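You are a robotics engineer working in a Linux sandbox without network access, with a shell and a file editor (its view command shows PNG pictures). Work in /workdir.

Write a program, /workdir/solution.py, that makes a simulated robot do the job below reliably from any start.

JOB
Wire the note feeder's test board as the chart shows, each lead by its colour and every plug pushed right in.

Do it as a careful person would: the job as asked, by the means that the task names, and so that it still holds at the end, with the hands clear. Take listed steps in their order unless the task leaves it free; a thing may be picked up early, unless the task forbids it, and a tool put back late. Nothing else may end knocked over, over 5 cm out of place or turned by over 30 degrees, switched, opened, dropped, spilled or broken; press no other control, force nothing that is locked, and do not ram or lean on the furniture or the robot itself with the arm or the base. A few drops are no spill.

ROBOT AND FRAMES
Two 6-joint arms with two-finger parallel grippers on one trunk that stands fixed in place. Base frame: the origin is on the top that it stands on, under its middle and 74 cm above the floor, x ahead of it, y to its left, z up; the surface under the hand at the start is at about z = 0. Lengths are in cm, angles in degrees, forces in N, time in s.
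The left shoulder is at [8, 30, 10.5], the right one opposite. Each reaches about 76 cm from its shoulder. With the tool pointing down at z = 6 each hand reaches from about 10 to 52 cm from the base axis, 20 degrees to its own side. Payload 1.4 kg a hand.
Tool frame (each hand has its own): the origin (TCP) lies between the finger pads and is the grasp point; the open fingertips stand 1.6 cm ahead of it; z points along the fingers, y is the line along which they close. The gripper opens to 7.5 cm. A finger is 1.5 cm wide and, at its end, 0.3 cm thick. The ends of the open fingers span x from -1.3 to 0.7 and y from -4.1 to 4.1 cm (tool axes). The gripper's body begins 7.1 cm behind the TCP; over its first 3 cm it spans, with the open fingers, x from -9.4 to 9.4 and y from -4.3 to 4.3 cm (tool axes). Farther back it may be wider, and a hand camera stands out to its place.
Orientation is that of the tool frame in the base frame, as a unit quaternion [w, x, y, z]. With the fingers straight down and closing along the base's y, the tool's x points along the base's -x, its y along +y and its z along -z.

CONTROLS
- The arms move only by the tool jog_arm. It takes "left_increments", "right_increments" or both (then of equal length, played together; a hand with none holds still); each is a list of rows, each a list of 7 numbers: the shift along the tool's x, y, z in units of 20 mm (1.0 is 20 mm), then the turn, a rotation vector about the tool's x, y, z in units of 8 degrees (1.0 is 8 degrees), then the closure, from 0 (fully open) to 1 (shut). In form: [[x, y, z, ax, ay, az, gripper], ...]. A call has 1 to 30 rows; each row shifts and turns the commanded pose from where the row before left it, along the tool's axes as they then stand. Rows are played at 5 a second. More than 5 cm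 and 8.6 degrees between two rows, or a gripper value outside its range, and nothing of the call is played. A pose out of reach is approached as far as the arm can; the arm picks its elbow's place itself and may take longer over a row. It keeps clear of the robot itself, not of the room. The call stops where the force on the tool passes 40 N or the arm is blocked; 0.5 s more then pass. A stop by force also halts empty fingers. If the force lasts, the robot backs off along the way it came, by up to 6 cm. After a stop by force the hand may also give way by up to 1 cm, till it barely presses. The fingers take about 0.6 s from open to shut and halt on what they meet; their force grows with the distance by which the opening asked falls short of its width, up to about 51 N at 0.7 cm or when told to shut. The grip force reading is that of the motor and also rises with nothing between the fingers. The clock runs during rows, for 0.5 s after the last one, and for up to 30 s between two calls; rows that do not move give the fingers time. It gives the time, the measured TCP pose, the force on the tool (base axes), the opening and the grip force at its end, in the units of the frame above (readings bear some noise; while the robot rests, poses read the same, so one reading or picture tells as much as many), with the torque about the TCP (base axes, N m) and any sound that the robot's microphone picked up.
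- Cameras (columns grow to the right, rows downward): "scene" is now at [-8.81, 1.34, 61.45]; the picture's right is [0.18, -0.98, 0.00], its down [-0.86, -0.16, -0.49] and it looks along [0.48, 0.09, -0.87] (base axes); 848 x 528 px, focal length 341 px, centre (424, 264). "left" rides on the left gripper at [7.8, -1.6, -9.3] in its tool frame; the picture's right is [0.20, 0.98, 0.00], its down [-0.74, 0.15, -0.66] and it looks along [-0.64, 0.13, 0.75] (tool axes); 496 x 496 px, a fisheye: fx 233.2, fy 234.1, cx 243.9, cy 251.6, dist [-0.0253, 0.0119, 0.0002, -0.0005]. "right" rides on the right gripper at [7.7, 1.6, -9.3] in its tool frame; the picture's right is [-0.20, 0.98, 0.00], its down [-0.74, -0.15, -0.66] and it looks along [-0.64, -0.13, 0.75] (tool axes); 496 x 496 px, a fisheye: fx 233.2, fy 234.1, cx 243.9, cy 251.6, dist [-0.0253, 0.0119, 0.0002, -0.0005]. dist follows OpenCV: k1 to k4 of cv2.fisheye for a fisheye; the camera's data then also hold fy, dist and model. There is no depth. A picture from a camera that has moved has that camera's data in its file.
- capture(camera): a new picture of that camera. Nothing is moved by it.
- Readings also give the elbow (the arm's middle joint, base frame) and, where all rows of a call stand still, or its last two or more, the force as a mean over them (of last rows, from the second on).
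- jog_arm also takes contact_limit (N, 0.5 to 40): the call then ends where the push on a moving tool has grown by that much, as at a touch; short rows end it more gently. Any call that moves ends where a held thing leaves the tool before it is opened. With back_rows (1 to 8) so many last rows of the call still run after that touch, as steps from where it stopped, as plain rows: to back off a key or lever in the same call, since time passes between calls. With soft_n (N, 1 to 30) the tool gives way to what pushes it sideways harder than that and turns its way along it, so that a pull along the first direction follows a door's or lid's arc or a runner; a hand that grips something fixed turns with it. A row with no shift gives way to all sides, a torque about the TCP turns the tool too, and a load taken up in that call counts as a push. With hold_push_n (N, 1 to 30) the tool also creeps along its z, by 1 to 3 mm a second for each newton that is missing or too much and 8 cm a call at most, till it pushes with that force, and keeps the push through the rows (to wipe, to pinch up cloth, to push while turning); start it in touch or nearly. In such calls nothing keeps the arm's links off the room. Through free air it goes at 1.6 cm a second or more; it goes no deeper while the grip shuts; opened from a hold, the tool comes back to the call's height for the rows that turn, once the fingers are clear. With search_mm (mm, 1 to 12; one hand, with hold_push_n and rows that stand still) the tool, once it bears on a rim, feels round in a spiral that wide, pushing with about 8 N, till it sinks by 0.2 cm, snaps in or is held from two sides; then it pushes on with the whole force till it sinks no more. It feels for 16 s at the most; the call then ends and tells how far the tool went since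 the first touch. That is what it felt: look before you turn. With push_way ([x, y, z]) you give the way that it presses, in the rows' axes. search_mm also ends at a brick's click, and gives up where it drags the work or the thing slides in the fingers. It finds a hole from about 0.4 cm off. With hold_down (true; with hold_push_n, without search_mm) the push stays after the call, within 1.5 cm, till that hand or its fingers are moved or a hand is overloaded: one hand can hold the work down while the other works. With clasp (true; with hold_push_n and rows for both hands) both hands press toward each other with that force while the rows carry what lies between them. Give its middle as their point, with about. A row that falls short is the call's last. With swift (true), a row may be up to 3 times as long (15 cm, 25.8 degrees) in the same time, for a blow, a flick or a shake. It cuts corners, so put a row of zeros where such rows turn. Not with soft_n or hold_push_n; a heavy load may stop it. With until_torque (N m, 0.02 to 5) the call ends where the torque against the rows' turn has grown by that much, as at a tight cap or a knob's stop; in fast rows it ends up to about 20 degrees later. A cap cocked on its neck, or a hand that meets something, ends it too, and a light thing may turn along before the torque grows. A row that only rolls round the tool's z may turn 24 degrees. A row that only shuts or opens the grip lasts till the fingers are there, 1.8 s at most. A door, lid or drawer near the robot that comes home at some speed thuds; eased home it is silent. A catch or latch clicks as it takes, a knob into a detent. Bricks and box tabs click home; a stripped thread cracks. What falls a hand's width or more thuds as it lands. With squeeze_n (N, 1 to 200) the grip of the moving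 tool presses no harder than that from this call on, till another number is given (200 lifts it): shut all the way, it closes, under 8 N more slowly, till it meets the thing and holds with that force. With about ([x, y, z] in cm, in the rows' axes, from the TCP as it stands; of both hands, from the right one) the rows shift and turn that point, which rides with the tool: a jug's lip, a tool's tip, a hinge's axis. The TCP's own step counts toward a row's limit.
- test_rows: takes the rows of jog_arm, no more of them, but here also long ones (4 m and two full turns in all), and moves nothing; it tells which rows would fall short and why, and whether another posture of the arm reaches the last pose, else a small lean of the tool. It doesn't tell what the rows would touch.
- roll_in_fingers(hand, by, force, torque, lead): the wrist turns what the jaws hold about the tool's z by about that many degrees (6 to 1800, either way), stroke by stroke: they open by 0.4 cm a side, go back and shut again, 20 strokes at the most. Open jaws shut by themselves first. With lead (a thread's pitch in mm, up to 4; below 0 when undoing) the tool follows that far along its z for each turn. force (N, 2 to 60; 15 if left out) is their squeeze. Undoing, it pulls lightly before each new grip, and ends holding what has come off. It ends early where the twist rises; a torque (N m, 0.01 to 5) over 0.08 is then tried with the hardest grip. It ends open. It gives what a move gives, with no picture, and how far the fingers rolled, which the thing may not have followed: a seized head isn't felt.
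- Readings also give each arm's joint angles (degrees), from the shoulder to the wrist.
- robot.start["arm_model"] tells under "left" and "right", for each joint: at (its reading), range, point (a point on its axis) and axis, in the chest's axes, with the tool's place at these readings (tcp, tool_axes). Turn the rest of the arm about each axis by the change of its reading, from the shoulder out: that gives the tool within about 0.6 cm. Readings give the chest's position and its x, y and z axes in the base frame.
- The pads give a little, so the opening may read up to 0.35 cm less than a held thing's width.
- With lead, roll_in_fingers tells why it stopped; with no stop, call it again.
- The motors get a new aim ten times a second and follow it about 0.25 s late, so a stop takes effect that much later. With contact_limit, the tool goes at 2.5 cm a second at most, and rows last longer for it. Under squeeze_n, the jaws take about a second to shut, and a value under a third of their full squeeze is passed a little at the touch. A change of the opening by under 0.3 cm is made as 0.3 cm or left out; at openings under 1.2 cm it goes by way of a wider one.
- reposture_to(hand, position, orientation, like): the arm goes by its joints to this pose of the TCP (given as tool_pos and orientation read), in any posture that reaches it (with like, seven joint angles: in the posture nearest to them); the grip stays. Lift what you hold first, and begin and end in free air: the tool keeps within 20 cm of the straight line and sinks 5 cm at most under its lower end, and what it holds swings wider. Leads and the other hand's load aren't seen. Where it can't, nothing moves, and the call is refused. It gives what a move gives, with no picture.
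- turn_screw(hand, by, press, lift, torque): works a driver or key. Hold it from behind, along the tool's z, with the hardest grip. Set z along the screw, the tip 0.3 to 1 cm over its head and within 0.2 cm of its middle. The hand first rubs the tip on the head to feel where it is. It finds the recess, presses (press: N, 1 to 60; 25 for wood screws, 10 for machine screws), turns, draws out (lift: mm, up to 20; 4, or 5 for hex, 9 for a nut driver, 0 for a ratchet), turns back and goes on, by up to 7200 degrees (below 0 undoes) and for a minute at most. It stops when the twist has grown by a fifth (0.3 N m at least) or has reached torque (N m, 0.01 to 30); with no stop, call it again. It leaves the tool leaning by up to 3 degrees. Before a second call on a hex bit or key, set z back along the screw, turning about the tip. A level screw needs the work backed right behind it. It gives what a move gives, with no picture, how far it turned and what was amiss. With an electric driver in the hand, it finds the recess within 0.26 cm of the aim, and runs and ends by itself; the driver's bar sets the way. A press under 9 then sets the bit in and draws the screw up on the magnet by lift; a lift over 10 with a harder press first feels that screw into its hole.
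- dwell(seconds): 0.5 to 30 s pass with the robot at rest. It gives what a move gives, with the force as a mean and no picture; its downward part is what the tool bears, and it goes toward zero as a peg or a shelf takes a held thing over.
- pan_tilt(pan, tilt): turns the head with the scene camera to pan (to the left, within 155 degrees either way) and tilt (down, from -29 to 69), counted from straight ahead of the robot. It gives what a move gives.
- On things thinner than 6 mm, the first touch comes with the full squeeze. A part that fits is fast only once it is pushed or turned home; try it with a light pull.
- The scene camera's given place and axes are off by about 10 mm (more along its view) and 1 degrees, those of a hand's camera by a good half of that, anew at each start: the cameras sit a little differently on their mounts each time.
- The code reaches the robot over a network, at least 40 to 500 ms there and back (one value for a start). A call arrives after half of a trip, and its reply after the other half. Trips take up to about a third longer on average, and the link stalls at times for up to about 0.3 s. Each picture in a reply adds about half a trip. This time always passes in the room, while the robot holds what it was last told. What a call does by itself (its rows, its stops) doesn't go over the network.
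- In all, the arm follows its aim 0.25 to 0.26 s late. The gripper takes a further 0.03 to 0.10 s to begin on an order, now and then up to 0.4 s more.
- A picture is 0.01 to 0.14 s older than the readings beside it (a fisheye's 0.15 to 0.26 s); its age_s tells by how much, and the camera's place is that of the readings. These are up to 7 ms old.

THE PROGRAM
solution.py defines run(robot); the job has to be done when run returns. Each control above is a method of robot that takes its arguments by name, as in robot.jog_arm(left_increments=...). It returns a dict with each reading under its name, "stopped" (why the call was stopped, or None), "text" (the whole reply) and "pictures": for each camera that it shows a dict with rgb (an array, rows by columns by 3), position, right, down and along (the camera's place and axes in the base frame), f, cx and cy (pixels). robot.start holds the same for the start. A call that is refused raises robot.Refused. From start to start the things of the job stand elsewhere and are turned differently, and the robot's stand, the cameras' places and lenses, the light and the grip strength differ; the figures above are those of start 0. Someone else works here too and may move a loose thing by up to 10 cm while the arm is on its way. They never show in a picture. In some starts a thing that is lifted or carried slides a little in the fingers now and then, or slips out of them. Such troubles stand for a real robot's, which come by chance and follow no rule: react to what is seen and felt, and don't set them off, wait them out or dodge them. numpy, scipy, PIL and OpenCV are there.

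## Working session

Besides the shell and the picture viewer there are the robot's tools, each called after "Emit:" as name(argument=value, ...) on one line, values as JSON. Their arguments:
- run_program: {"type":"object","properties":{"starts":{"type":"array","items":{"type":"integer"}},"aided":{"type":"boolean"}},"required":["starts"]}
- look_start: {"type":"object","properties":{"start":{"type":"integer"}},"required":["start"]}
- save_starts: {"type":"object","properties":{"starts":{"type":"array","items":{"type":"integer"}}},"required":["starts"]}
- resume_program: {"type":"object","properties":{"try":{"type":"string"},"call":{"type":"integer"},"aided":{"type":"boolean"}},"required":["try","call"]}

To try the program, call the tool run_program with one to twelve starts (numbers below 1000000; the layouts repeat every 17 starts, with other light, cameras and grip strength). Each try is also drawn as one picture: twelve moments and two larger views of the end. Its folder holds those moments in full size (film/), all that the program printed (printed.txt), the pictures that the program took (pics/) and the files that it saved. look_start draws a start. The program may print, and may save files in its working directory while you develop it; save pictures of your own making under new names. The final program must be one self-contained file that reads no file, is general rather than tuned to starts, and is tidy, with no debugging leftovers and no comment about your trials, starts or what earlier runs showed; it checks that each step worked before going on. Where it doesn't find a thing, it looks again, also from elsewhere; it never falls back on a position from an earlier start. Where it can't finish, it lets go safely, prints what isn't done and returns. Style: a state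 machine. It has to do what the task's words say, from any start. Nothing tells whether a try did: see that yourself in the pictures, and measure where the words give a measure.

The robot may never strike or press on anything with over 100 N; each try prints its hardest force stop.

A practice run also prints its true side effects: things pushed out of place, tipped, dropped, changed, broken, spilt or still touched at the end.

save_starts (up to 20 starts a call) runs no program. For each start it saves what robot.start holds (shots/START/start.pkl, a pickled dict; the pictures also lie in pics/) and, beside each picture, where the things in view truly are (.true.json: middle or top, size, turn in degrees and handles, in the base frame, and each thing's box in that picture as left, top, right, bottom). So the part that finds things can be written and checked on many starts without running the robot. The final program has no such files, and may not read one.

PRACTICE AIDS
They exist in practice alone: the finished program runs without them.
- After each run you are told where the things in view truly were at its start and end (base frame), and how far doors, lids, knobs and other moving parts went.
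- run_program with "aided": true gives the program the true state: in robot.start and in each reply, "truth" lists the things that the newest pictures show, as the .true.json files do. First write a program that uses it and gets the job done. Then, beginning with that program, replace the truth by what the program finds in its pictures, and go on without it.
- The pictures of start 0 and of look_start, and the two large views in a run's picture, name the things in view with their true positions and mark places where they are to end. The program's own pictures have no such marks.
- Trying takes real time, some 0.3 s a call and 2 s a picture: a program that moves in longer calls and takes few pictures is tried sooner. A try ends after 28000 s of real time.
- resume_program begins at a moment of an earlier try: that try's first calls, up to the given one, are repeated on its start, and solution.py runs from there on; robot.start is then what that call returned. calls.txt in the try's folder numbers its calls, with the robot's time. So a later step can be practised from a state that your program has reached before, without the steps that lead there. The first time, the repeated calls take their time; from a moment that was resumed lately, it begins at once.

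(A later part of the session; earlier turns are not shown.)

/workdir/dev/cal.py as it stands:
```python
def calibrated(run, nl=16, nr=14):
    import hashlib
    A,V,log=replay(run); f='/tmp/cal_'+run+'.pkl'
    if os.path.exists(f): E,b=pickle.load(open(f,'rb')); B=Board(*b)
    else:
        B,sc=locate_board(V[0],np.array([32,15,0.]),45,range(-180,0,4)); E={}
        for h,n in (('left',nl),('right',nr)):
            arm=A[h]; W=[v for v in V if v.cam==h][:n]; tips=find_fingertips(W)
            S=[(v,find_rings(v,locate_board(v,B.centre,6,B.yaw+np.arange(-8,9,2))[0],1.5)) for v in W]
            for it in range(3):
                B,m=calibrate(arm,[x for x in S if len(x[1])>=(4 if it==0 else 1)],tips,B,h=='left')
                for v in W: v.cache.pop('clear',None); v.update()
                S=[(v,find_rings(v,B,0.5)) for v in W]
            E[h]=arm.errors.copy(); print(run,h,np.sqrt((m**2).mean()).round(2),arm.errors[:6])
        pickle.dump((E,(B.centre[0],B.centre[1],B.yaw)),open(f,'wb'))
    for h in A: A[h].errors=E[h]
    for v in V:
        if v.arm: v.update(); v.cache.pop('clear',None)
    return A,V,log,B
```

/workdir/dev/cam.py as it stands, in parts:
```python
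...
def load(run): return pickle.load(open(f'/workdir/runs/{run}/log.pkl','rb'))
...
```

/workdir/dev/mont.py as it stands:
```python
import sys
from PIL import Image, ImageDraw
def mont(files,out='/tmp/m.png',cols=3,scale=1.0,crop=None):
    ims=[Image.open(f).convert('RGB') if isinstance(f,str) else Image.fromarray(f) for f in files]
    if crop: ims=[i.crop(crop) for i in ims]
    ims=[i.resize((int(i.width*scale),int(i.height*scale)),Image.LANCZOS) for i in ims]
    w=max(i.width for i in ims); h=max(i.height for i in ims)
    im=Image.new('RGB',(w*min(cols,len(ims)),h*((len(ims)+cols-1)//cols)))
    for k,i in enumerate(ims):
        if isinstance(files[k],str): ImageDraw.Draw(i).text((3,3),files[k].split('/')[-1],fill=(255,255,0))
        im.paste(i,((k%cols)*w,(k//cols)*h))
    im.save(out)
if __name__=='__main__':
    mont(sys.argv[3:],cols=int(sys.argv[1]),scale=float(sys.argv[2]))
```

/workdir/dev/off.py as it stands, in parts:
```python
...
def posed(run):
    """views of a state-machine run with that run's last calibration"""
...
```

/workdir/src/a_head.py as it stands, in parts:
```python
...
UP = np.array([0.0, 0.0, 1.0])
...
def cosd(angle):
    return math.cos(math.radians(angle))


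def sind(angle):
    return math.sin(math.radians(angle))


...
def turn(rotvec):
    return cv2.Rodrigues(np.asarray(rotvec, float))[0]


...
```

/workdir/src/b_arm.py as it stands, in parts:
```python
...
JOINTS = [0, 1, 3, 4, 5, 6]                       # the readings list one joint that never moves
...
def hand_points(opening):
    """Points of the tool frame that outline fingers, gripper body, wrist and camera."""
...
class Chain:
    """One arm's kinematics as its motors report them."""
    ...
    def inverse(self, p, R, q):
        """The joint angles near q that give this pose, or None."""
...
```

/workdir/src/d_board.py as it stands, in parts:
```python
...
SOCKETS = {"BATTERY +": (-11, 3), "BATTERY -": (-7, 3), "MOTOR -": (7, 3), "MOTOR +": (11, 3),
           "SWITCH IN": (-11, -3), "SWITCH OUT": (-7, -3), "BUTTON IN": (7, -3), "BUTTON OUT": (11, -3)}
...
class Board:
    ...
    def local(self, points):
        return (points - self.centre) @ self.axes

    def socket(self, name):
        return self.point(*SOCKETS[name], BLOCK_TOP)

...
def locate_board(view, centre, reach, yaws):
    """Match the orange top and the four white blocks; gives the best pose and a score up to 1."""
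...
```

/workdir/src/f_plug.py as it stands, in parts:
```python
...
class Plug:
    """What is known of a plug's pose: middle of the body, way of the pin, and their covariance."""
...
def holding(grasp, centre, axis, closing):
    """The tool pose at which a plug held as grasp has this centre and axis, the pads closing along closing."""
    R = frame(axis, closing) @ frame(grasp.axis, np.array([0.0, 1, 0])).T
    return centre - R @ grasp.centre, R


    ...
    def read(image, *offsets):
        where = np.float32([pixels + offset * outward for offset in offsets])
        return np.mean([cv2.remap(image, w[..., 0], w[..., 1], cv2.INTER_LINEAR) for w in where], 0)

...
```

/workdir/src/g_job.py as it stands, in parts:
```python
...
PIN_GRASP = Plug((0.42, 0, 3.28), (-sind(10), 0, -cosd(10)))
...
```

```bash
cd /workdir && for r in 024_start8 025_start2; do grep -v 'observe\|settle' runs/$r/notes.txt | sed 's/array//g' | cut -c1-200; done
```

```text
STATE insert yellow BUTTON IN call 0 t 258.7
stroke [ 0.01  0.52  4.21 -4.73  0.    0.01]
PECK aim [0.9 0. ] depth 0.09 kin-aim [-0.06  0.01] seen [ 0.84 -0.  ] seen-aim [-0.06 -0.  ] ring True [-0.16  0.01] [-1.7  1.3  8.4] (([0.8, 0.5, 0. ]), 1) axis [-0.14 -0.19]
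PECK aim [0.9 0. ] depth 0.01 kin-aim [0.01 0.09] seen [0.99 0.1 ] seen-aim [0.09 0.1 ] ring True [-0.11  0.  ] [-1.6  1.  10.2] (([0.99, 0.62, 0.  ]), 1) axis [0.16 0.33]
PECK aim [0.9 0. ] depth 0.0 kin-aim [0.02 0.16] seen [1.05 0.13] seen-aim [0.15 0.13] ring True [-0.14  0.04] [-0.3  0.6 10.8] (([0.98, 0.72, 0.  ]), 2) axis [-0.11  0.38]
PECK aim [0.9 0. ] depth 0.0 kin-aim [-0.01  0.07] seen [0.99 0.07] seen-aim [0.09 0.07] ring True [-0.14  0.  ] [-1.5  0.8  9.6] (([0.99, 0.62, 0.  ]), 2) axis [-0.05  0.19]
PECK aim [0.9 0. ] depth 0.03 kin-aim [-0.02  0.02] seen [0.92 0.08] seen-aim [0.02 0.08] ring True [-0.1  -0.06] [-1.8  1.7  8.8] (([0.89, 0.61, 0.  ]), 1) axis [-0.04  0.03]
PECK aim [0.9 0.1] depth 0.02 kin-aim [0.04 0.04] seen [1.   0.23] seen-aim [0.1  0.13] ring True [-0.11 -0.1 ] [-1.1  0.4 10.7] (([0.87, 0.81, 0.  ]), 2) axis [0.39 0.2 ]
PECK aim [0.9 0.2] depth 0.0 kin-aim [0.04 0.07] seen [0.94 0.31] seen-aim [0.04 0.11] ring True [-0.05 -0.05] [-1.6  0.9  8.9] (([0.87, 0.81, 0.  ]), 2) axis [-0.26  0.32]
PECK aim [ 0.9 -0.1] depth 0.03 kin-aim [0.06 0.16] seen [1.04 0.06] seen-aim [0.14 0.16] ring True [-0.13  0.  ] [-0.5  1.9  9.7] (([1.09, 0.63, 0.  ]), 2) axis [-0.15  0.26]
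PECK aim [ 0.9 -0.2] depth 0.02 kin-aim [0.07 0.15] seen [ 1.07 -0.06] seen-aim [0.17 0.14] ring True [-0.14  0.01] [-0.7 -0.1  8.5] (([1.1 , 0.53, 0.  ]), 2) axis [-0.24  0.23]
PECK aim [0.9  0.03] depth 0.05 kin-aim [0.11 0.11] seen [1.05 0.21] seen-aim [0.15 0.18] ring True [-0.07 -0.07] [-0.2  0.7 10. ] (([0.97, 0.82, 0.  ]), 2) axis [0.39 0.34]
PECK aim [-0.15 -0.18] depth 0.56 kin-aim [-0.01  0.13] seen [-0.79  0.02] seen-aim [-0.65  0.2 ] ring True [-0.   -0.05] [-1.2  0.5  4.9] (([ 0.05,  0.02, -0.6 ]), 2) axis [1.65 0.62]
TRIAL 1 0.56
PECK aim [0.9  0.08] depth -0.02 kin-aim [0.07 0.22] seen [1.07 0.29] seen-aim [0.17 0.21] ring True [-0.12  0.01] [-0.3  1.9  9.7] (([0.96, 0.92, 0.  ]), 2) axis [0.18 0.27]
PECK aim [-0.17 -0.21] depth 0.67 kin-aim [0.   0.16] seen [-1.11  0.  ] seen-aim [-0.94  0.21] ring True [-0.03 -0.03] [0.3 0.8 4.7] (([ 0.05,  0.02, -0.7 ]), 2) axis [-1.36  0.14]
TRIAL 1 0.67
PECK aim [0.9  0.03] depth -0.01 kin-aim [0.15 0.24] seen [1.09 0.3 ] seen-aim [0.19 0.27] ring True [-0.1  -0.04] [-2.   2.1 10.3] (([0.96, 0.92, 0.  ]), 2) axis [0.17 0.16]
PECK aim [-0.19 -0.27] depth 0.61 kin-aim [-0.01  0.22] seen [-1.11  0.  ] seen-aim [-0.92  0.27] ring True [-0.03 -0.04] [-0.8  0.5  4.2] (([ 0.05,  0.02, -0.6 ]), 2) axis [-2.27  0.49]
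TRIAL 1 0.61
PECK aim [ 0.9  -0.13] depth 0.0 kin-aim [0.12 0.27] seen [1.11 0.14] seen-aim [0.21 0.27] ring True [-0.12  0.01] [ 0.5  0.8 10. ] (([1.08, 0.73, 0.  ]), 2) axis [0.02 0.47]
PECK aim [-0.21 -0.27] depth 0.05 kin-aim [0.17 0.38] seen [-0.01  0.16] seen-aim [0.2  0.43] ring True [-0.11 -0.03] [-0.5  2.1 10. ] (([0.13, 0.23, 0.  ]), 2) axis [0.16 0.73]
PECK aim [-0.2  -0.43] depth 0.06 kin-aim [0.06 0.3 ] seen [-0.02 -0.16] seen-aim [0.18 0.27] ring True [-0.24  0.06] [-0.8  1.1 10.9] (([ 0.26, -0.06,  0.  ]), 2) axis [-0.64  0.63]
PECK aim [-0.18 -0.27] depth 0.07 kin-aim [0.2  0.41] seen [0.08 0.25] seen-aim [0.26 0.52] ring True [-0.12 -0.09] [ 1.3  2.6 12.7] (([0.12, 0.33, 0.  ]), 2) axis [0.35 0.68]
PECK aim [-0.26 -0.52] depth 0.11 kin-aim [0.15 0.35] seen [-0.16 -0.09] seen-aim [0.09 0.43] ring True [-0.21 -0.05] [-2.1  1.5 11.5] (([ 0.26, -0.06,  0.  ]), 2) axis [-1.86  0.96]
TRIAL 4 0.11
PECK aim [0.9  0.09] depth 0.01 kin-aim [0.1 0.4] seen [1.04 0.5 ] seen-aim [0.14 0.41] ring True [-0.1  -0.01] [-0.3  1.1 10.2] (([0.85, 1.01, 0.  ]), 2) axis [-0.03  0.42]
PECK aim [-0.14 -0.41] depth 0.06 kin-aim [0.2  0.41] seen [0.07 0.09] seen-aim [0.2 0.5] ring True [-0.15 -0.07] [-2.   1.9  9.1] (([0.24, 0.14, 0.  ]), 2) axis [-0.44  0.79]
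PECK aim [-0.2 -0.5] depth 0.58 kin-aim [0.08 0.42] seen [-0.84  0.01] seen-aim [-0.64  0.51] ring True [ 0.03 -0.07] [0.3 1.9 5.1] (([ 0.15,  0.03, -0.6 ]), 3) axis [1.53 0.78]
TRIAL 2 0.58
STATE insert yellow BUTTON IN call 0 t 227.1
stroke [-0.    0.37  4.33 -4.71 -0.   -0.  ]
PECK aim [0.9 0. ] depth -0.1 kin-aim [-0.14  0.13] seen [0.94 0.13] seen-aim [0.04 0.13] ring True [-0.17  0.02] [-0.2  0.9  9.9] (([0.75, 0.63, 0.  ]), 4) axis [2.27 0.29]
PECK aim [0.9 0. ] depth -0.06 kin-aim [-0.04  0.18] seen [1.07 0.15] seen-aim [0.17 0.15] ring True [-0.13  0.03] [-1.4  0.6 10.6] (([0.83, 0.74, 0.  ]), 1) axis [ 1.93 -0.09]
PECK aim [0.9 0. ] depth -0.07 kin-aim [-0.06  0.13] seen [1.06 0.12] seen-aim [0.16 0.12] ring True [-0.17  0.01] [ 0.5  1.  10.4] (([0.83, 0.74, 0.  ]), 1) axis [1.88 0.15]
PECK aim [0.9 0. ] depth -0.03 kin-aim [0.   0.23] seen [1.09 0.22] seen-aim [0.19 0.22] ring True [-0.12  0.01] [-1.   0.1  8.9] (([0.82, 0.84, 0.  ]), 1) axis [1.81 0.2 ]
PECK aim [0.9 0. ] depth -0.08 kin-aim [-0.07  0.11] seen [1.02 0.07] seen-aim [0.12 0.07] ring True [-0.13  0.04] [-0.3  0.6 10.5] (([0.85, 0.64, 0.  ]), 1) axis [1.34 0.04]
PECK aim [0.9 0.1] depth -0.06 kin-aim [0.   0.18] seen [1.08 0.26] seen-aim [0.18 0.16] ring True [-0.09  0.01] [-0.4  1.1 10.1] (([0.82, 0.84, 0.  ]), 1) axis [1.77 0.3 ]
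PECK aim [0.9 0.2] depth -0.07 kin-aim [-0.    0.07] seen [1.04 0.27] seen-aim [0.14 0.07] ring True [-0.08 -0.  ] [-0.2  1.3  9.6] (([0.82, 0.84, 0.  ]), 1) axis [1.75 0.25]
PECK aim [ 0.9 -0.1] depth -0.07 kin-aim [-0.05  0.1 ] seen [ 1.03 -0.05] seen-aim [0.13 0.05] ring True [-0.1   0.06] [ 0.   0.3 10.3] (([0.96, 0.55, 0.  ]), 1) axis [1.3  0.11]
PECK aim [ 0.9 -0.2] depth -0.07 kin-aim [0.01 0.12] seen [ 1.11 -0.11] seen-aim [0.21 0.09] ring True [-0.14  0.04] [0.4 1.2 9.8] (([1.06, 0.56, 0.  ]), 1) axis [1.75 0.37]
PECK aim [0.9  0.03] depth -0.04 kin-aim [0.07 0.07] seen [1.11 0.08] seen-aim [0.21 0.04] ring True [-0.07  0.03] [-1.8  0.9  9. ] (([0.93, 0.75, 0.  ]), 1) axis [1.61 0.34]
PECK aim [-0.21 -0.04] depth 0.37 kin-aim [-0.06  0.1 ] seen [-0.73  0.03] seen-aim [-0.51  0.07] ring True [-0.02  0.07] [ 0.5 -1.   4.7] (([ 0.03, -0.07, -0.5 ]), 1) axis [2.42 0.75]
TRIAL 1 0.37
PECK aim [0.9  0.08] depth -0.05 kin-aim [0.02 0.08] seen [1.11 0.11] seen-aim [0.21 0.03] ring True [-0.11  0.06] [-0.1  0.3  8.9] (([0.93, 0.75, 0.  ]), 1) axis [1.59 0.24]
PECK aim [-0.21 -0.03] depth 0.44 kin-aim [-0.05  0.07] seen [-0.76  0.01] seen-aim [-0.55  0.04] ring True [-0.03  0.04] [ 0.4 -0.9  5.2] (([ 0.01,  0.03, -0.5 ]), 0) axis [2.39 0.27]
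TRIAL 1 0.44
PECK aim [0.9  0.03] depth -0.09 kin-aim [0.05 0.21] seen [1.13 0.19] seen-aim [0.23 0.16] ring True [-0.06  0.05] [-0.1  0.1  8.1] (([0.92, 0.85, 0.  ]), 1) axis [1.47 0.19]
PECK aim [-0.23 -0.16] depth 0.39 kin-aim [-0.04  0.21] seen [-0.69  0.03] seen-aim [-0.46  0.19] ring True [-0.05  0.05] [ 0.9 -1.3  4.7] (([ 0.03, -0.07, -0.5 ]), 1) axis [2.55 1.02]
TRIAL 1 0.39
PECK aim [ 0.9  -0.13] depth -0.09 kin-aim [-0.    0.24] seen [1.11 0.03] seen-aim [0.21 0.16] ring True [-0.15  0.09] [ 0.1 -0.1 10. ] (([0.95, 0.65, 0.  ]), 1) axis [1.61 0.34]
PECK aim [-0.21 -0.16] depth 0.42 kin-aim [-0.03  0.22] seen [-0.7   0.04] seen-aim [-0.49  0.2 ] ring True [-0.01  0.06] [-0.1 -1.3  4.8] (([ 0.01,  0.03, -0.5 ]), 0) axis [2.27 0.97]
TRIAL 1 0.42
PECK aim [0.9  0.09] depth -0.1 kin-aim [-0.01  0.13] seen [1.08 0.15] seen-aim [0.18 0.06] ring True [-0.12  0.07] [-0.6  1.3  8.1] (([0.93, 0.75, 0.  ]), 1) axis [1.51 0.23]
PECK aim [-0.18 -0.06] depth 0.38 kin-aim [-0.04  0.14] seen [-0.67  0.01] seen-aim [-0.49  0.07] ring True [-0.    0.09] [ 0.1 -0.5  4.5] (([ 0.01,  0.03, -0.4 ]), 0) axis [0.29 0.47]
TRIAL 1 0.38
```

```bash
cd /workdir && cat > dev/t23.py <<'E'
exec(open('/workdir/dev/off.py').read())
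run=sys.argv[1]; hand=sys.argv[2]; step=int(sys.argv[3])
d=glob.glob(f'/workdir/runs/{run}')[0]; log=pickle.load(open(d+'/log.pkl','rb'))
st=log[0][2]; ch=Chain(st['arm_model'][hand],st['chest position'],st['chest axes'])
def pose(r):
    w,x,y,z=r[hand+'_orientation']; return np.array(r[hand+'_tool_pos']),Rotation.from_quat([x,y,z,w]).as_matrix()
p,R=pose(st); k=0; nrows=0
for i,(n,kw,r) in enumerate(log):
    if n=='jog_arm' and hand+'_increments' in kw:
        for row in kw[hand+'_increments']:
            p=p+R@np.array(row[:3])*2; R=R@turn(np.radians(np.array(row[3:6])*8)); nrows+=1
        q=np.radians(r[hand+'_joint angles'])[JOINTS]; q=ch.inverse(*pose(r),q); a=ch.inverse(p,R,q)
        k+=1
        if r['stopped']: print(i,'stopped',r['stopped']); p,R=pose(r)
        if k%step==0: print(i,nrows,np.degrees(a-q), p-pose(r)[0], r[hand+'_force'])
E
cd dev && python3 t23.py 020_start8 left 4
```

```text
9 44 [ 0.34 -0.41  0.01  1.08  0.6   0.38] [-0.37  0.36  0.05] [2.3, 0.0, 1.6]
17 83 [-0.03  0.75 -0.79  0.75  0.62  0.43] [-0.07  0.17 -0.08] [-1.6, -0.6, -2.0]
25 130 [-0.32  0.24  0.81 -0.56 -0.45  0.1 ] [-0.04  0.06 -0.4 ] [-0.6, -1.0, 1.2]
33 203 [-0.19 -0.56 -0.11 -0.05 -0.52  0.35] [ 0.06 -0.05  0.32] [1.8, 1.8, 1.5]
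65 293 [ 0.3   0.61 -0.19  0.3   0.37 -0.22] [-0.18 -0.   -0.4 ] [-3.1, 2.6, -1.4]
71 307 [-0.2  -1.09 -0.   -0.28 -0.49 -0.03] [ 0.2  -0.16  0.86] [-0.8, 0.7, -0.8]
75 320 [-0.06  0.3   0.4   0.09  0.15 -0.06] [-0.08  0.21 -0.4 ] [-6.3, 6.6, -1.8]
95 344 [ 0.23 -0.72  0.38 -0.33  0.39 -0.1 ] [-0.1   0.08  0.31] [0.8, -0.3, 0.4]
101 388 [ 0.54 -0.67  0.09 -0.13  0.52  0.31] [-0.23 -0.22  0.23] [2.9, 0.7, 0.3]
106 401 [ 0.51 -0.65 -0.29 -0.27  0.65  0.7 ] [-0.05 -0.24  0.48] [0.5, 0.3, -0.5]
116 428 [-0.48 -0.66 -0.73  0.84  0.42 -0.3 ] [0.01 0.33 0.53] [0.5, -0.4, 0.2]
122 442 [-0.31  0.67 -0.99  0.71 -0.49 -0.42] [ 0.2  -0.02  0.23] [-0.8, -0.4, 0.0]
126 455 [-0.43  0.88 -0.88  0.94 -0.88 -0.48] [ 0.05 -0.06  0.12] [-0.5, -0.3, 0.1]
131 470 [ 0.28 -0.22 -0.58 -0.14  0.15  0.16] [ 0.3  -0.11  0.36] [-0.3, 0.6, 0.4]
135 484 [ 0.15  1.24  1.82 -0.94  1.19 -0.24] [-0.49  0.34 -1.38] [0.0, 0.7, 10.8]
140 497 [ 0.23  0.26 -0.77  0.51  0.5   0.48] [0.1  0.02 0.21] [-0.7, 0.0, -0.7]
144 512 [ 0.17  2.19  2.82 -0.89  2.27 -0.47] [-1.03  0.7  -2.25] [-1.9, 0.9, 16.7]
149 524 [-0.09 -0.95 -0.12  0.68  0.43  0.22] [-0.19  0.17  0.35] [-0.6, -0.6, 0.2]
154 538 [ 0.    2.02  2.16  0.49  2.33 -0.25] [-1.31  0.8  -1.93] [-2.2, -0.2, 12.8]
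158 550 [ 0.01  3.53  4.22  2.18  5.7  -0.5 ] [-3.27  1.97 -3.44] [-1.6, 0.3, 21.9]
163 574 [-0.13  0.64  0.74  0.    0.77 -0.05] [-0.36  0.31 -0.66] [-0.4, 1.1, 5.8]
169 620 [-0.07  0.75 -0.74  0.84 -0.71  0.32] [-0.21 -0.05 -0.22] [-2.2, 2.7, -0.8]
175 635 [-0.09  1.07  0.04 -0.1  -0.68  0.15] [-0.22  0.01 -0.81] [3.3, -4.0, 2.2]
180 658 [ 0.72 -0.41  0.13 -0.21  0.85  0.21] [-0.13 -0.08  0.23] [0.9, -0.7, 1.8]
```

```bash
cd /workdir/dev && sed -i 's/^p,R=pose(st); k=0/p,R=pose(st)\nif len(sys.argv)>4:\n    S=pickle.load(open(d+"\/states.pkl","rb")); j=pickle.loads(S[0])[1][1]; p,R=ch.forward(j[hand][1]["aim"])\nk=0/' t23.py && sed -i "s/st=log\[0\]\[2\]; ch=/st=log[0][2]; s0=pickle.load(open(f'\/workdir\/shots\/{run.split(\"start\")[1]}\/start.pkl','rb')) if 'arm_model' not in st else st; ch=/; s/Chain(st\['arm_model'\]/Chain(s0['arm_model']/" t23.py && python3 t23.py 024_start8 left 1 r
```

```text
2 18 [ 0.17  1.1   1.47 -0.76  0.86  0.06] [-0.41  0.23 -1.17] [-1.7, 1.3, 8.4]
4 37 [ 0.21  1.26  1.53 -0.6   0.75 -0.23] [-0.5   0.21 -1.27] [-1.6, 1.0, 10.2]
6 56 [ 0.19  1.    1.78 -0.77  0.73  0.06] [-0.56  0.21 -1.28] [-0.3, 0.6, 10.8]
8 75 [ 0.42  1.1   1.69 -0.96  0.93  0.36] [-0.49  0.15 -1.28] [-1.5, 0.8, 9.6]
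10 94 [ 0.52  1.1   1.64 -0.93  1.    0.14] [-0.47  0.13 -1.26] [-1.8, 1.7, 8.8]
12 113 [ 0.23  1.13  1.63 -0.68  0.79  0.07] [-0.54  0.21 -1.27] [-1.1, 0.4, 10.7]
14 133 [ 0.17  1.01  1.8  -0.81  0.57 -0.2 ] [-0.54  0.18 -1.28] [-1.6, 0.9, 8.9]
16 152 [ 0.23  0.86  1.81 -0.65  0.81 -0.19] [-0.6   0.24 -1.26] [-0.5, 1.9, 9.7]
18 171 [ 0.07  0.83  1.84 -0.75  0.68  0.13] [-0.58  0.25 -1.25] [-0.7, -0.1, 8.5]
20 190 [ 0.25  0.99  1.68 -0.59  0.82  0.15] [-0.6   0.22 -1.25] [-0.2, 0.7, 10.0]
22 209 [0.25 0.55 1.21 0.37 0.86 0.2 ] [-0.76  0.23 -0.89] [-1.2, 0.5, 4.9]
24 215 [-0.22 -0.97 -0.44  0.94 -0.6  -0.15] [-0.2  -0.05  0.58] [0.4, -0.9, -0.6]
25 230 [ 0.17  0.63  2.06 -0.84  0.69  0.19] [-0.66  0.22 -1.27] [-0.3, 1.9, 9.7]
27 249 [0.36 0.05 1.34 0.38 0.98 0.22] [-0.82  0.22 -0.78] [0.3, 0.8, 4.7]
29 255 [-0.   -0.85 -0.66  0.8  -0.5   0.12] [-0.09 -0.14  0.65] [-0.2, -1.4, -0.9]
30 270 [ 0.34  0.67  1.93 -0.61  0.95  0.25] [-0.71  0.23 -1.26] [-2.0, 2.1, 10.3]
32 289 [0.37 0.25 1.31 0.5  0.9  0.34] [-0.87  0.19 -0.83] [-0.8, 0.5, 4.2]
34 295 [ 0.06 -0.79 -0.72  1.2  -0.56  0.11] [-0.23 -0.16  0.63] [0.6, -0.8, 0.0]
35 310 [ 0.25  0.72  1.87 -0.46  0.78 -0.03] [-0.72  0.23 -1.25] [0.5, 0.8, 10.0]
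37 329 [ 0.5   0.6   2.23 -0.27  1.21  0.42] [-1.01  0.25 -1.4 ] [-0.5, 2.1, 10.0]
39 348 [ 0.39  0.61  2.22 -0.48  1.26  0.19] [-0.89  0.3  -1.39] [-0.8, 1.1, 10.9]
41 368 [ 0.47  0.39  2.36 -0.17  1.17  0.32] [-1.1   0.26 -1.4 ] [1.3, 2.6, 12.7]
43 387 [ 0.25  0.65  2.03  0.11  1.07 -0.21] [-1.    0.34 -1.34] [-2.1, 1.5, 11.5]
45 393 [ 0.   -0.38 -0.72  1.47 -0.52 -0.04] [-0.3  -0.12  0.46] [-2.2, -1.0, -0.9]
46 408 [ 0.42  0.62  1.92 -0.4   0.82  0.31] [-0.81  0.16 -1.24] [-0.3, 1.1, 10.2]
48 427 [ 0.46  0.46  2.29 -0.11  1.16  0.2 ] [-1.08  0.27 -1.39] [-2.0, 1.9, 9.1]
50 446 [0.41 0.06 1.43 0.75 0.77 0.51] [-1.05  0.16 -0.83] [0.3, 1.9, 5.1]
52 452 [-0.27 -0.94 -0.49  1.17 -0.67 -0.24] [-0.26 -0.04  0.58] [-0.5, -0.1, 0.8]
```

```bash
cd /workdir && for r in 020_start8 020_start5 020_start2; do grep -A14 'STATE seat' runs/$r/notes.txt | sed 's/array//g' | cut -c1-160; done; cat dev/t12.py
```

```text
STATE seat yellow BUTTON IN call 153 t 317.8
    push 8 True [-0.02 -0.01 -0.86] [ 0.  0. -1.] [-2.2 -0.2 12.8]
    push 11 True [-0.03 -0.01 -0.91] [ 0.  0. -1.] [-1.  -0.6 16.4]
    push 14 True [-0.06  0.03 -1.06] [ 0.  0. -1.] [ 0.5 -0.1 18.6]
    push 17 True [-0.1   0.05 -1.42] [-0.01  0.01 -1.  ] [-0.8  0.8 20.9]
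    push 20 True [-0.29  0.07 -1.67] [-0.01  0.01 -1.  ] [-1.6  0.3 21.9]
    push 23 True [-0.32  0.16 -1.71] [-0.01  0.01 -1.  ] [-1.6 -0.8 24.3]
    push 26 True [-0.44  0.19 -1.89] [-0.01  0.01 -1.  ] [-2.7  1.1 25.5]
    push 29 True [-0.45  0.25 -1.95] [-0.02  0.01 -1.  ] [-1.4 -0.4 26.9]
    truth (([ 0.04,  0.12, -1.4 ]), 2)
    eased [-0.05 -0.04 -1.34] [-0.4  1.1  5.8]
    released (([ 0.05,  0.02, -1.4 ]), 1)
STATE find yellow BUTTON IN call 166 t 340.0
    observe 168 black 0.6 [-0.13  0.02 -0.02] [-1.64 -3.68 -0.31]
    observe 168 black 0.53 [-0.06  0.11 -0.01] [-0.44 -0.98 -1.32]
STATE seat red SWITCH IN call 124 t 225.0
    push 8 True [ 0.02 -0.02 -1.  ] [-0.   -0.01 -1.  ] [-0.4  1.3 10.9]
    push 11 True [ 0.   -0.06 -1.12] [-0.01 -0.01 -1.  ] [ 0.5  0.8 16.7]
    push 14 True [-0.03 -0.11 -1.52] [-0.01 -0.01 -1.  ] [ 0.8  0.3 15.9]
    push 17 True [-0.07 -0.15 -1.63] [-0.01 -0.01 -1.  ] [ 0.2  1.3 18.5]
    push 20 True [-0.16 -0.24 -1.76] [-0.01 -0.02 -1.  ] [-0.4  2.1 20.5]
    push 23 True [-0.32 -0.31 -1.89] [-0.02 -0.02 -1.  ] [ 0.1  0.1 22.4]
    push 26 True [-0.36 -0.33 -1.94] [-0.02 -0.02 -1.  ] [-1.8  0.6 25.5]
    push 29 True [-0.4  -0.36 -1.97] [-0.02 -0.02 -1.  ] [ 1.   0.6 27.8]
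    truth (([ 0.09, -0.07, -1.4 ]), 2)
    eased [ 0.02  0.05 -1.39] [-0.9 -0.5  5.9]
    released (([-0.02,  0.02, -1.3 ]), 2)
STATE find red SWITCH IN call 137 t 242.9
    observe 139 yellow 0.64 [0.06 0.04 0.01] [ 0.    6.06 -4.04]
    observe 139 yellow 0.63 [0.68 0.04 0.04] [ 0.    8.82 -4.98]
STATE seat yellow BUTTON IN call 123 t 243.8
    push 8 True [-0.01 -0.   -0.74] [-0.    0.01 -1.  ] [-1.9  0.1 14.6]
    push 11 True [-0.01  0.06 -0.82] [-0.    0.01 -1.  ] [-1.3 -0.3 15.7]
    push 14 True [-0.11  0.05 -0.95] [-0.01  0.01 -1.  ] [ 0.1 -0.9 18. ]
    push 17 True [-0.25  0.06 -1.1 ] [-0.01  0.01 -1.  ] [-1.2 -0.9 22. ]
    push 20 True [-0.32  0.06 -1.19] [-0.01  0.01 -1.  ] [-2.3 -0.1 24.6]
    push 23 True [-0.36  0.07 -1.24] [-0.01  0.01 -1.  ] [-2.2 -0.7 28.9]
    push 26 True [-0.37  0.1  -1.27] [-0.01  0.01 -1.  ] [-2.9 -0.4 30. ]
    push 29 True [-0.38  0.12 -1.3 ] [-0.02  0.01 -1.  ] [-2.7  0.2 33.9]
    truth (([-0.17, -0.09, -0.8 ]), 5)
    eased [ 0.03 -0.08 -0.75] [ 0.8 -1.7  3.6]
    released (([ 0.01,  0.03, -0.8 ]), 0)
STATE find yellow BUTTON IN call 136 t 263.4
    observe 138 red 0.76 [-0.09 -0.09  0.06] [0.3  2.13 1.36]
    observe 138 red 0.81 [0.04 0.07 0.07] [0.15 1.08 0.6 ]
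exec(open('/workdir/dev/off.py').read()); exec(open('/workdir/dev/cal.py').read())
import time
for s in (0,2,8):
    A,V,log,B=calibrated(f'019_start{s}'); J=Job(Fake(log[0][2])); J.left,J.right=A['left'],A['right']; J.room=room=Room(B,read_chart(V[0])[1],A.values()); J.wiring=read_chart(V[0])[0]
    room.travel=lambda arm,q,**k:print('   travel',np.degrees(q).round())
    J.colour='red'
    for leash in (None,'BUTTON IN','MOTOR -','SWITCH IN','BATTERY +'):
      for way in (-1,1):
        J.left.load=top_grasp(way,0); room.seated={leash:'red'} if leash else {}
        if leash in('SWITCH IN','BATTERY +'): room.seated.update({n:'x' for n in SOCKETS if abs(SOCKETS[n][0])==7})
        room.leash=leash and (at_height(B.socket(leash), SEATED_TOP + 1), CORD_LENGTH - 6.5)
        t=time.time()
        try: J.present(); print(s,leash,way,B.local(J.station[0]),round(yaw_of(J.station[1])),J.station[2],round(time.time()-t,1),np.degrees(J.right.solve(*J.handover_poses(*J.station)[2])).round())
        except Setback as e: print(s,leash,way,e,time.time()-t)
```

```bash
cd /workdir/dev && cat > t24.py <<'E'
exec(open('/workdir/dev/off.py').read())
import time
for run in sys.argv[1:]:
    A,V,log,B,TB=posed(run)
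    for v in V:
        if v.cam=='left' and v.call>60 and math.dist(v.p[:2],B.centre[:2])<24:
            t=time.time(); seen,score=locate_board(v,B.centre,13,B.yaw+np.arange(-30,31,2))
            print(run,v.call,B.local(v.p),round(score,2), seen and (B.local(seen.centre)[:2],round(seen.yaw-B.yaw,1), round(max(math.dist(seen.socket(n),B.socket(n)) for n in SOCKETS),2)),round(time.time()-t,2))
E
python3 t24.py 020_start0 020_start8 020_start5 | awk 'NR%2==0'
cat > t25.py <<'E'
exec(open('/workdir/dev/off.py').read())
for way in (-1,1):
  for lean in (-40,-30,-20,-10,0,20,40,60):
    a=np.array([way*cosd(lean),0,sind(lean)]); load=Plug(np.array([-0.1,0,0.95])+0.8*a,a)
    axis=np.array([1.0,0,0]); up=UP; side=np.cross(up,axis)
    p,R=holding(load,np.zeros(3),axis,-way*side); L=p+hand_points(1.15)@R.T
    out=[]
    for back,o in ((0,1.6),(4,2.2),(8,2.2)):
        p2,R2=holding(PIN_GRASP,np.zeros(3),axis,up); Q=p2-back*R2[:,2]+hand_points(o)@R2.T
        out.append(cKDTree(L).query(Q)[0].min())
    print(way,lean,np.array(out))
E
python3 t25.py
```

```text
020_start0 92 [14.1  -2.66 26.54] 0.12 (array([0.6 , 0.01]), np.float64(0.0), 0.6) 0.38
020_start0 101 [16.97 -4.08 30.22] 0.17 (array([0.3 , 0.01]), np.float64(0.0), 0.3) 0.4
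020_start0 110 [18.67 -4.14 29.64] 0.15 (array([0.3 , 0.01]), np.float64(0.0), 0.3) 0.39
020_start0 120 [-1.04 -5.63 13.1 ] 0.28 (array([ 0.01, -0.3 ]), np.float64(0.0), 0.3) 0.38
020_start0 136 [ 0.46 -5.68 12.94] 0.28 (array([ 0.31, -0.29]), np.float64(0.0), 0.42) 0.38
020_start0 151 [ 0.32 -5.61 12.84] 0.27 (array([ 0.31, -0.29]), np.float64(0.0), 0.42) 0.39
020_start0 167 [ 0.47 -5.57 12.79] 0.27 (array([ 0.01, -0.3 ]), np.float64(0.0), 0.3) 0.39
020_start8 80 [17.42 -3.1  25.89] 0.08 (array([ 0.65, -0.54]), np.float64(2.0), 1.2) 0.38
020_start8 100 [16.45 -3.17 29.55] 0.13 (array([0.27, 0.33]), np.float64(-2.0), 0.81) 0.39
020_start8 108 [20.56 -2.6  28.52] 0.08 (array([0.57, 0.35]), np.float64(-2.0), 1.0) 0.39
020_start8 118 [-2.13 -8.61 16.52] 0.39 (array([0., 0.]), np.float64(0.0), 0.0) 0.38
020_start8 129 [-2.35 -8.61 12.52] 0.3 (array([-0.27, -0.33]), np.float64(0.0), 0.42) 0.37
020_start8 145 [-2.37 -8.75 12.51] 0.29 (array([-0.27, -0.33]), np.float64(0.0), 0.42) 0.39
020_start8 162 [-2.57 -8.72 10.71] 0.2 (array([-2.52, -2.04]), np.float64(4.0), 3.9) 0.4
020_start8 170 [19.18  5.98 14.49] 0.06 (array([ 0.63, -0.24]), np.float64(2.0), 0.97) 0.37
020_start8 179 [20.76  6.28 14.57] 0.06 (array([0.6 , 0.06]), np.float64(0.0), 0.6) 0.39
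020_start5 66 [23.87  2.28 15.18] 0.19 (array([1.2, 0.1]), np.float64(0.0), 1.2) 0.39
020_start5 77 [17.14 -2.31 25.92] 0.1 (array([12.96, -0.13]), np.float64(0.0), 12.96) 0.38
020_start5 94 [15.64 -1.95 29.81] 0.12 (array([0.57, 0.35]), np.float64(-2.0), 1.0) 0.38
020_start5 99 [19.79 -1.24 28.52] 0.07 (array([0.57, 0.35]), np.float64(-2.0), 1.0) 0.38
020_start5 113 [-0.48 -0.6  17.05] 0.34 (array([0., 0.]), np.float64(0.0), 0.0) 0.38
020_start5 124 [-0.04 -0.86 12.07] 0.24 (array([0., 0.]), np.float64(0.0), 0.0) 0.39
020_start5 137 [ 2.03 -0.94 14.81] 0.31 (array([0., 0.]), np.float64(0.0), 0.0) 0.4
-1 -40 [0.46 0.64 0.79]
-1 -30 [0.35 0.08 0.46]
-1 -20 [0.32 0.78 1.32]
-1 -10 [0.32 2.02 2.95]
-1 0 [0.7  3.16 4.66]
-1 20 [1.5 4.9 7.9]
-1 40 [1.82 5.62 9.58]
-1 60 [1.93 5.71 9.63]
1 -40 [0.6  0.36 0.21]
1 -30 [0.5  0.28 1.25]
1 -20 [0.78 1.98 3.46]
1 -10 [1.47 4.15 5.67]
1 0 [1.74 5.4  7.65]
1 20 [1.75 5.59 9.53]
1 40 [1.85 5.58 9.5 ]
1 60 [1.77 5.57 9.51]
```

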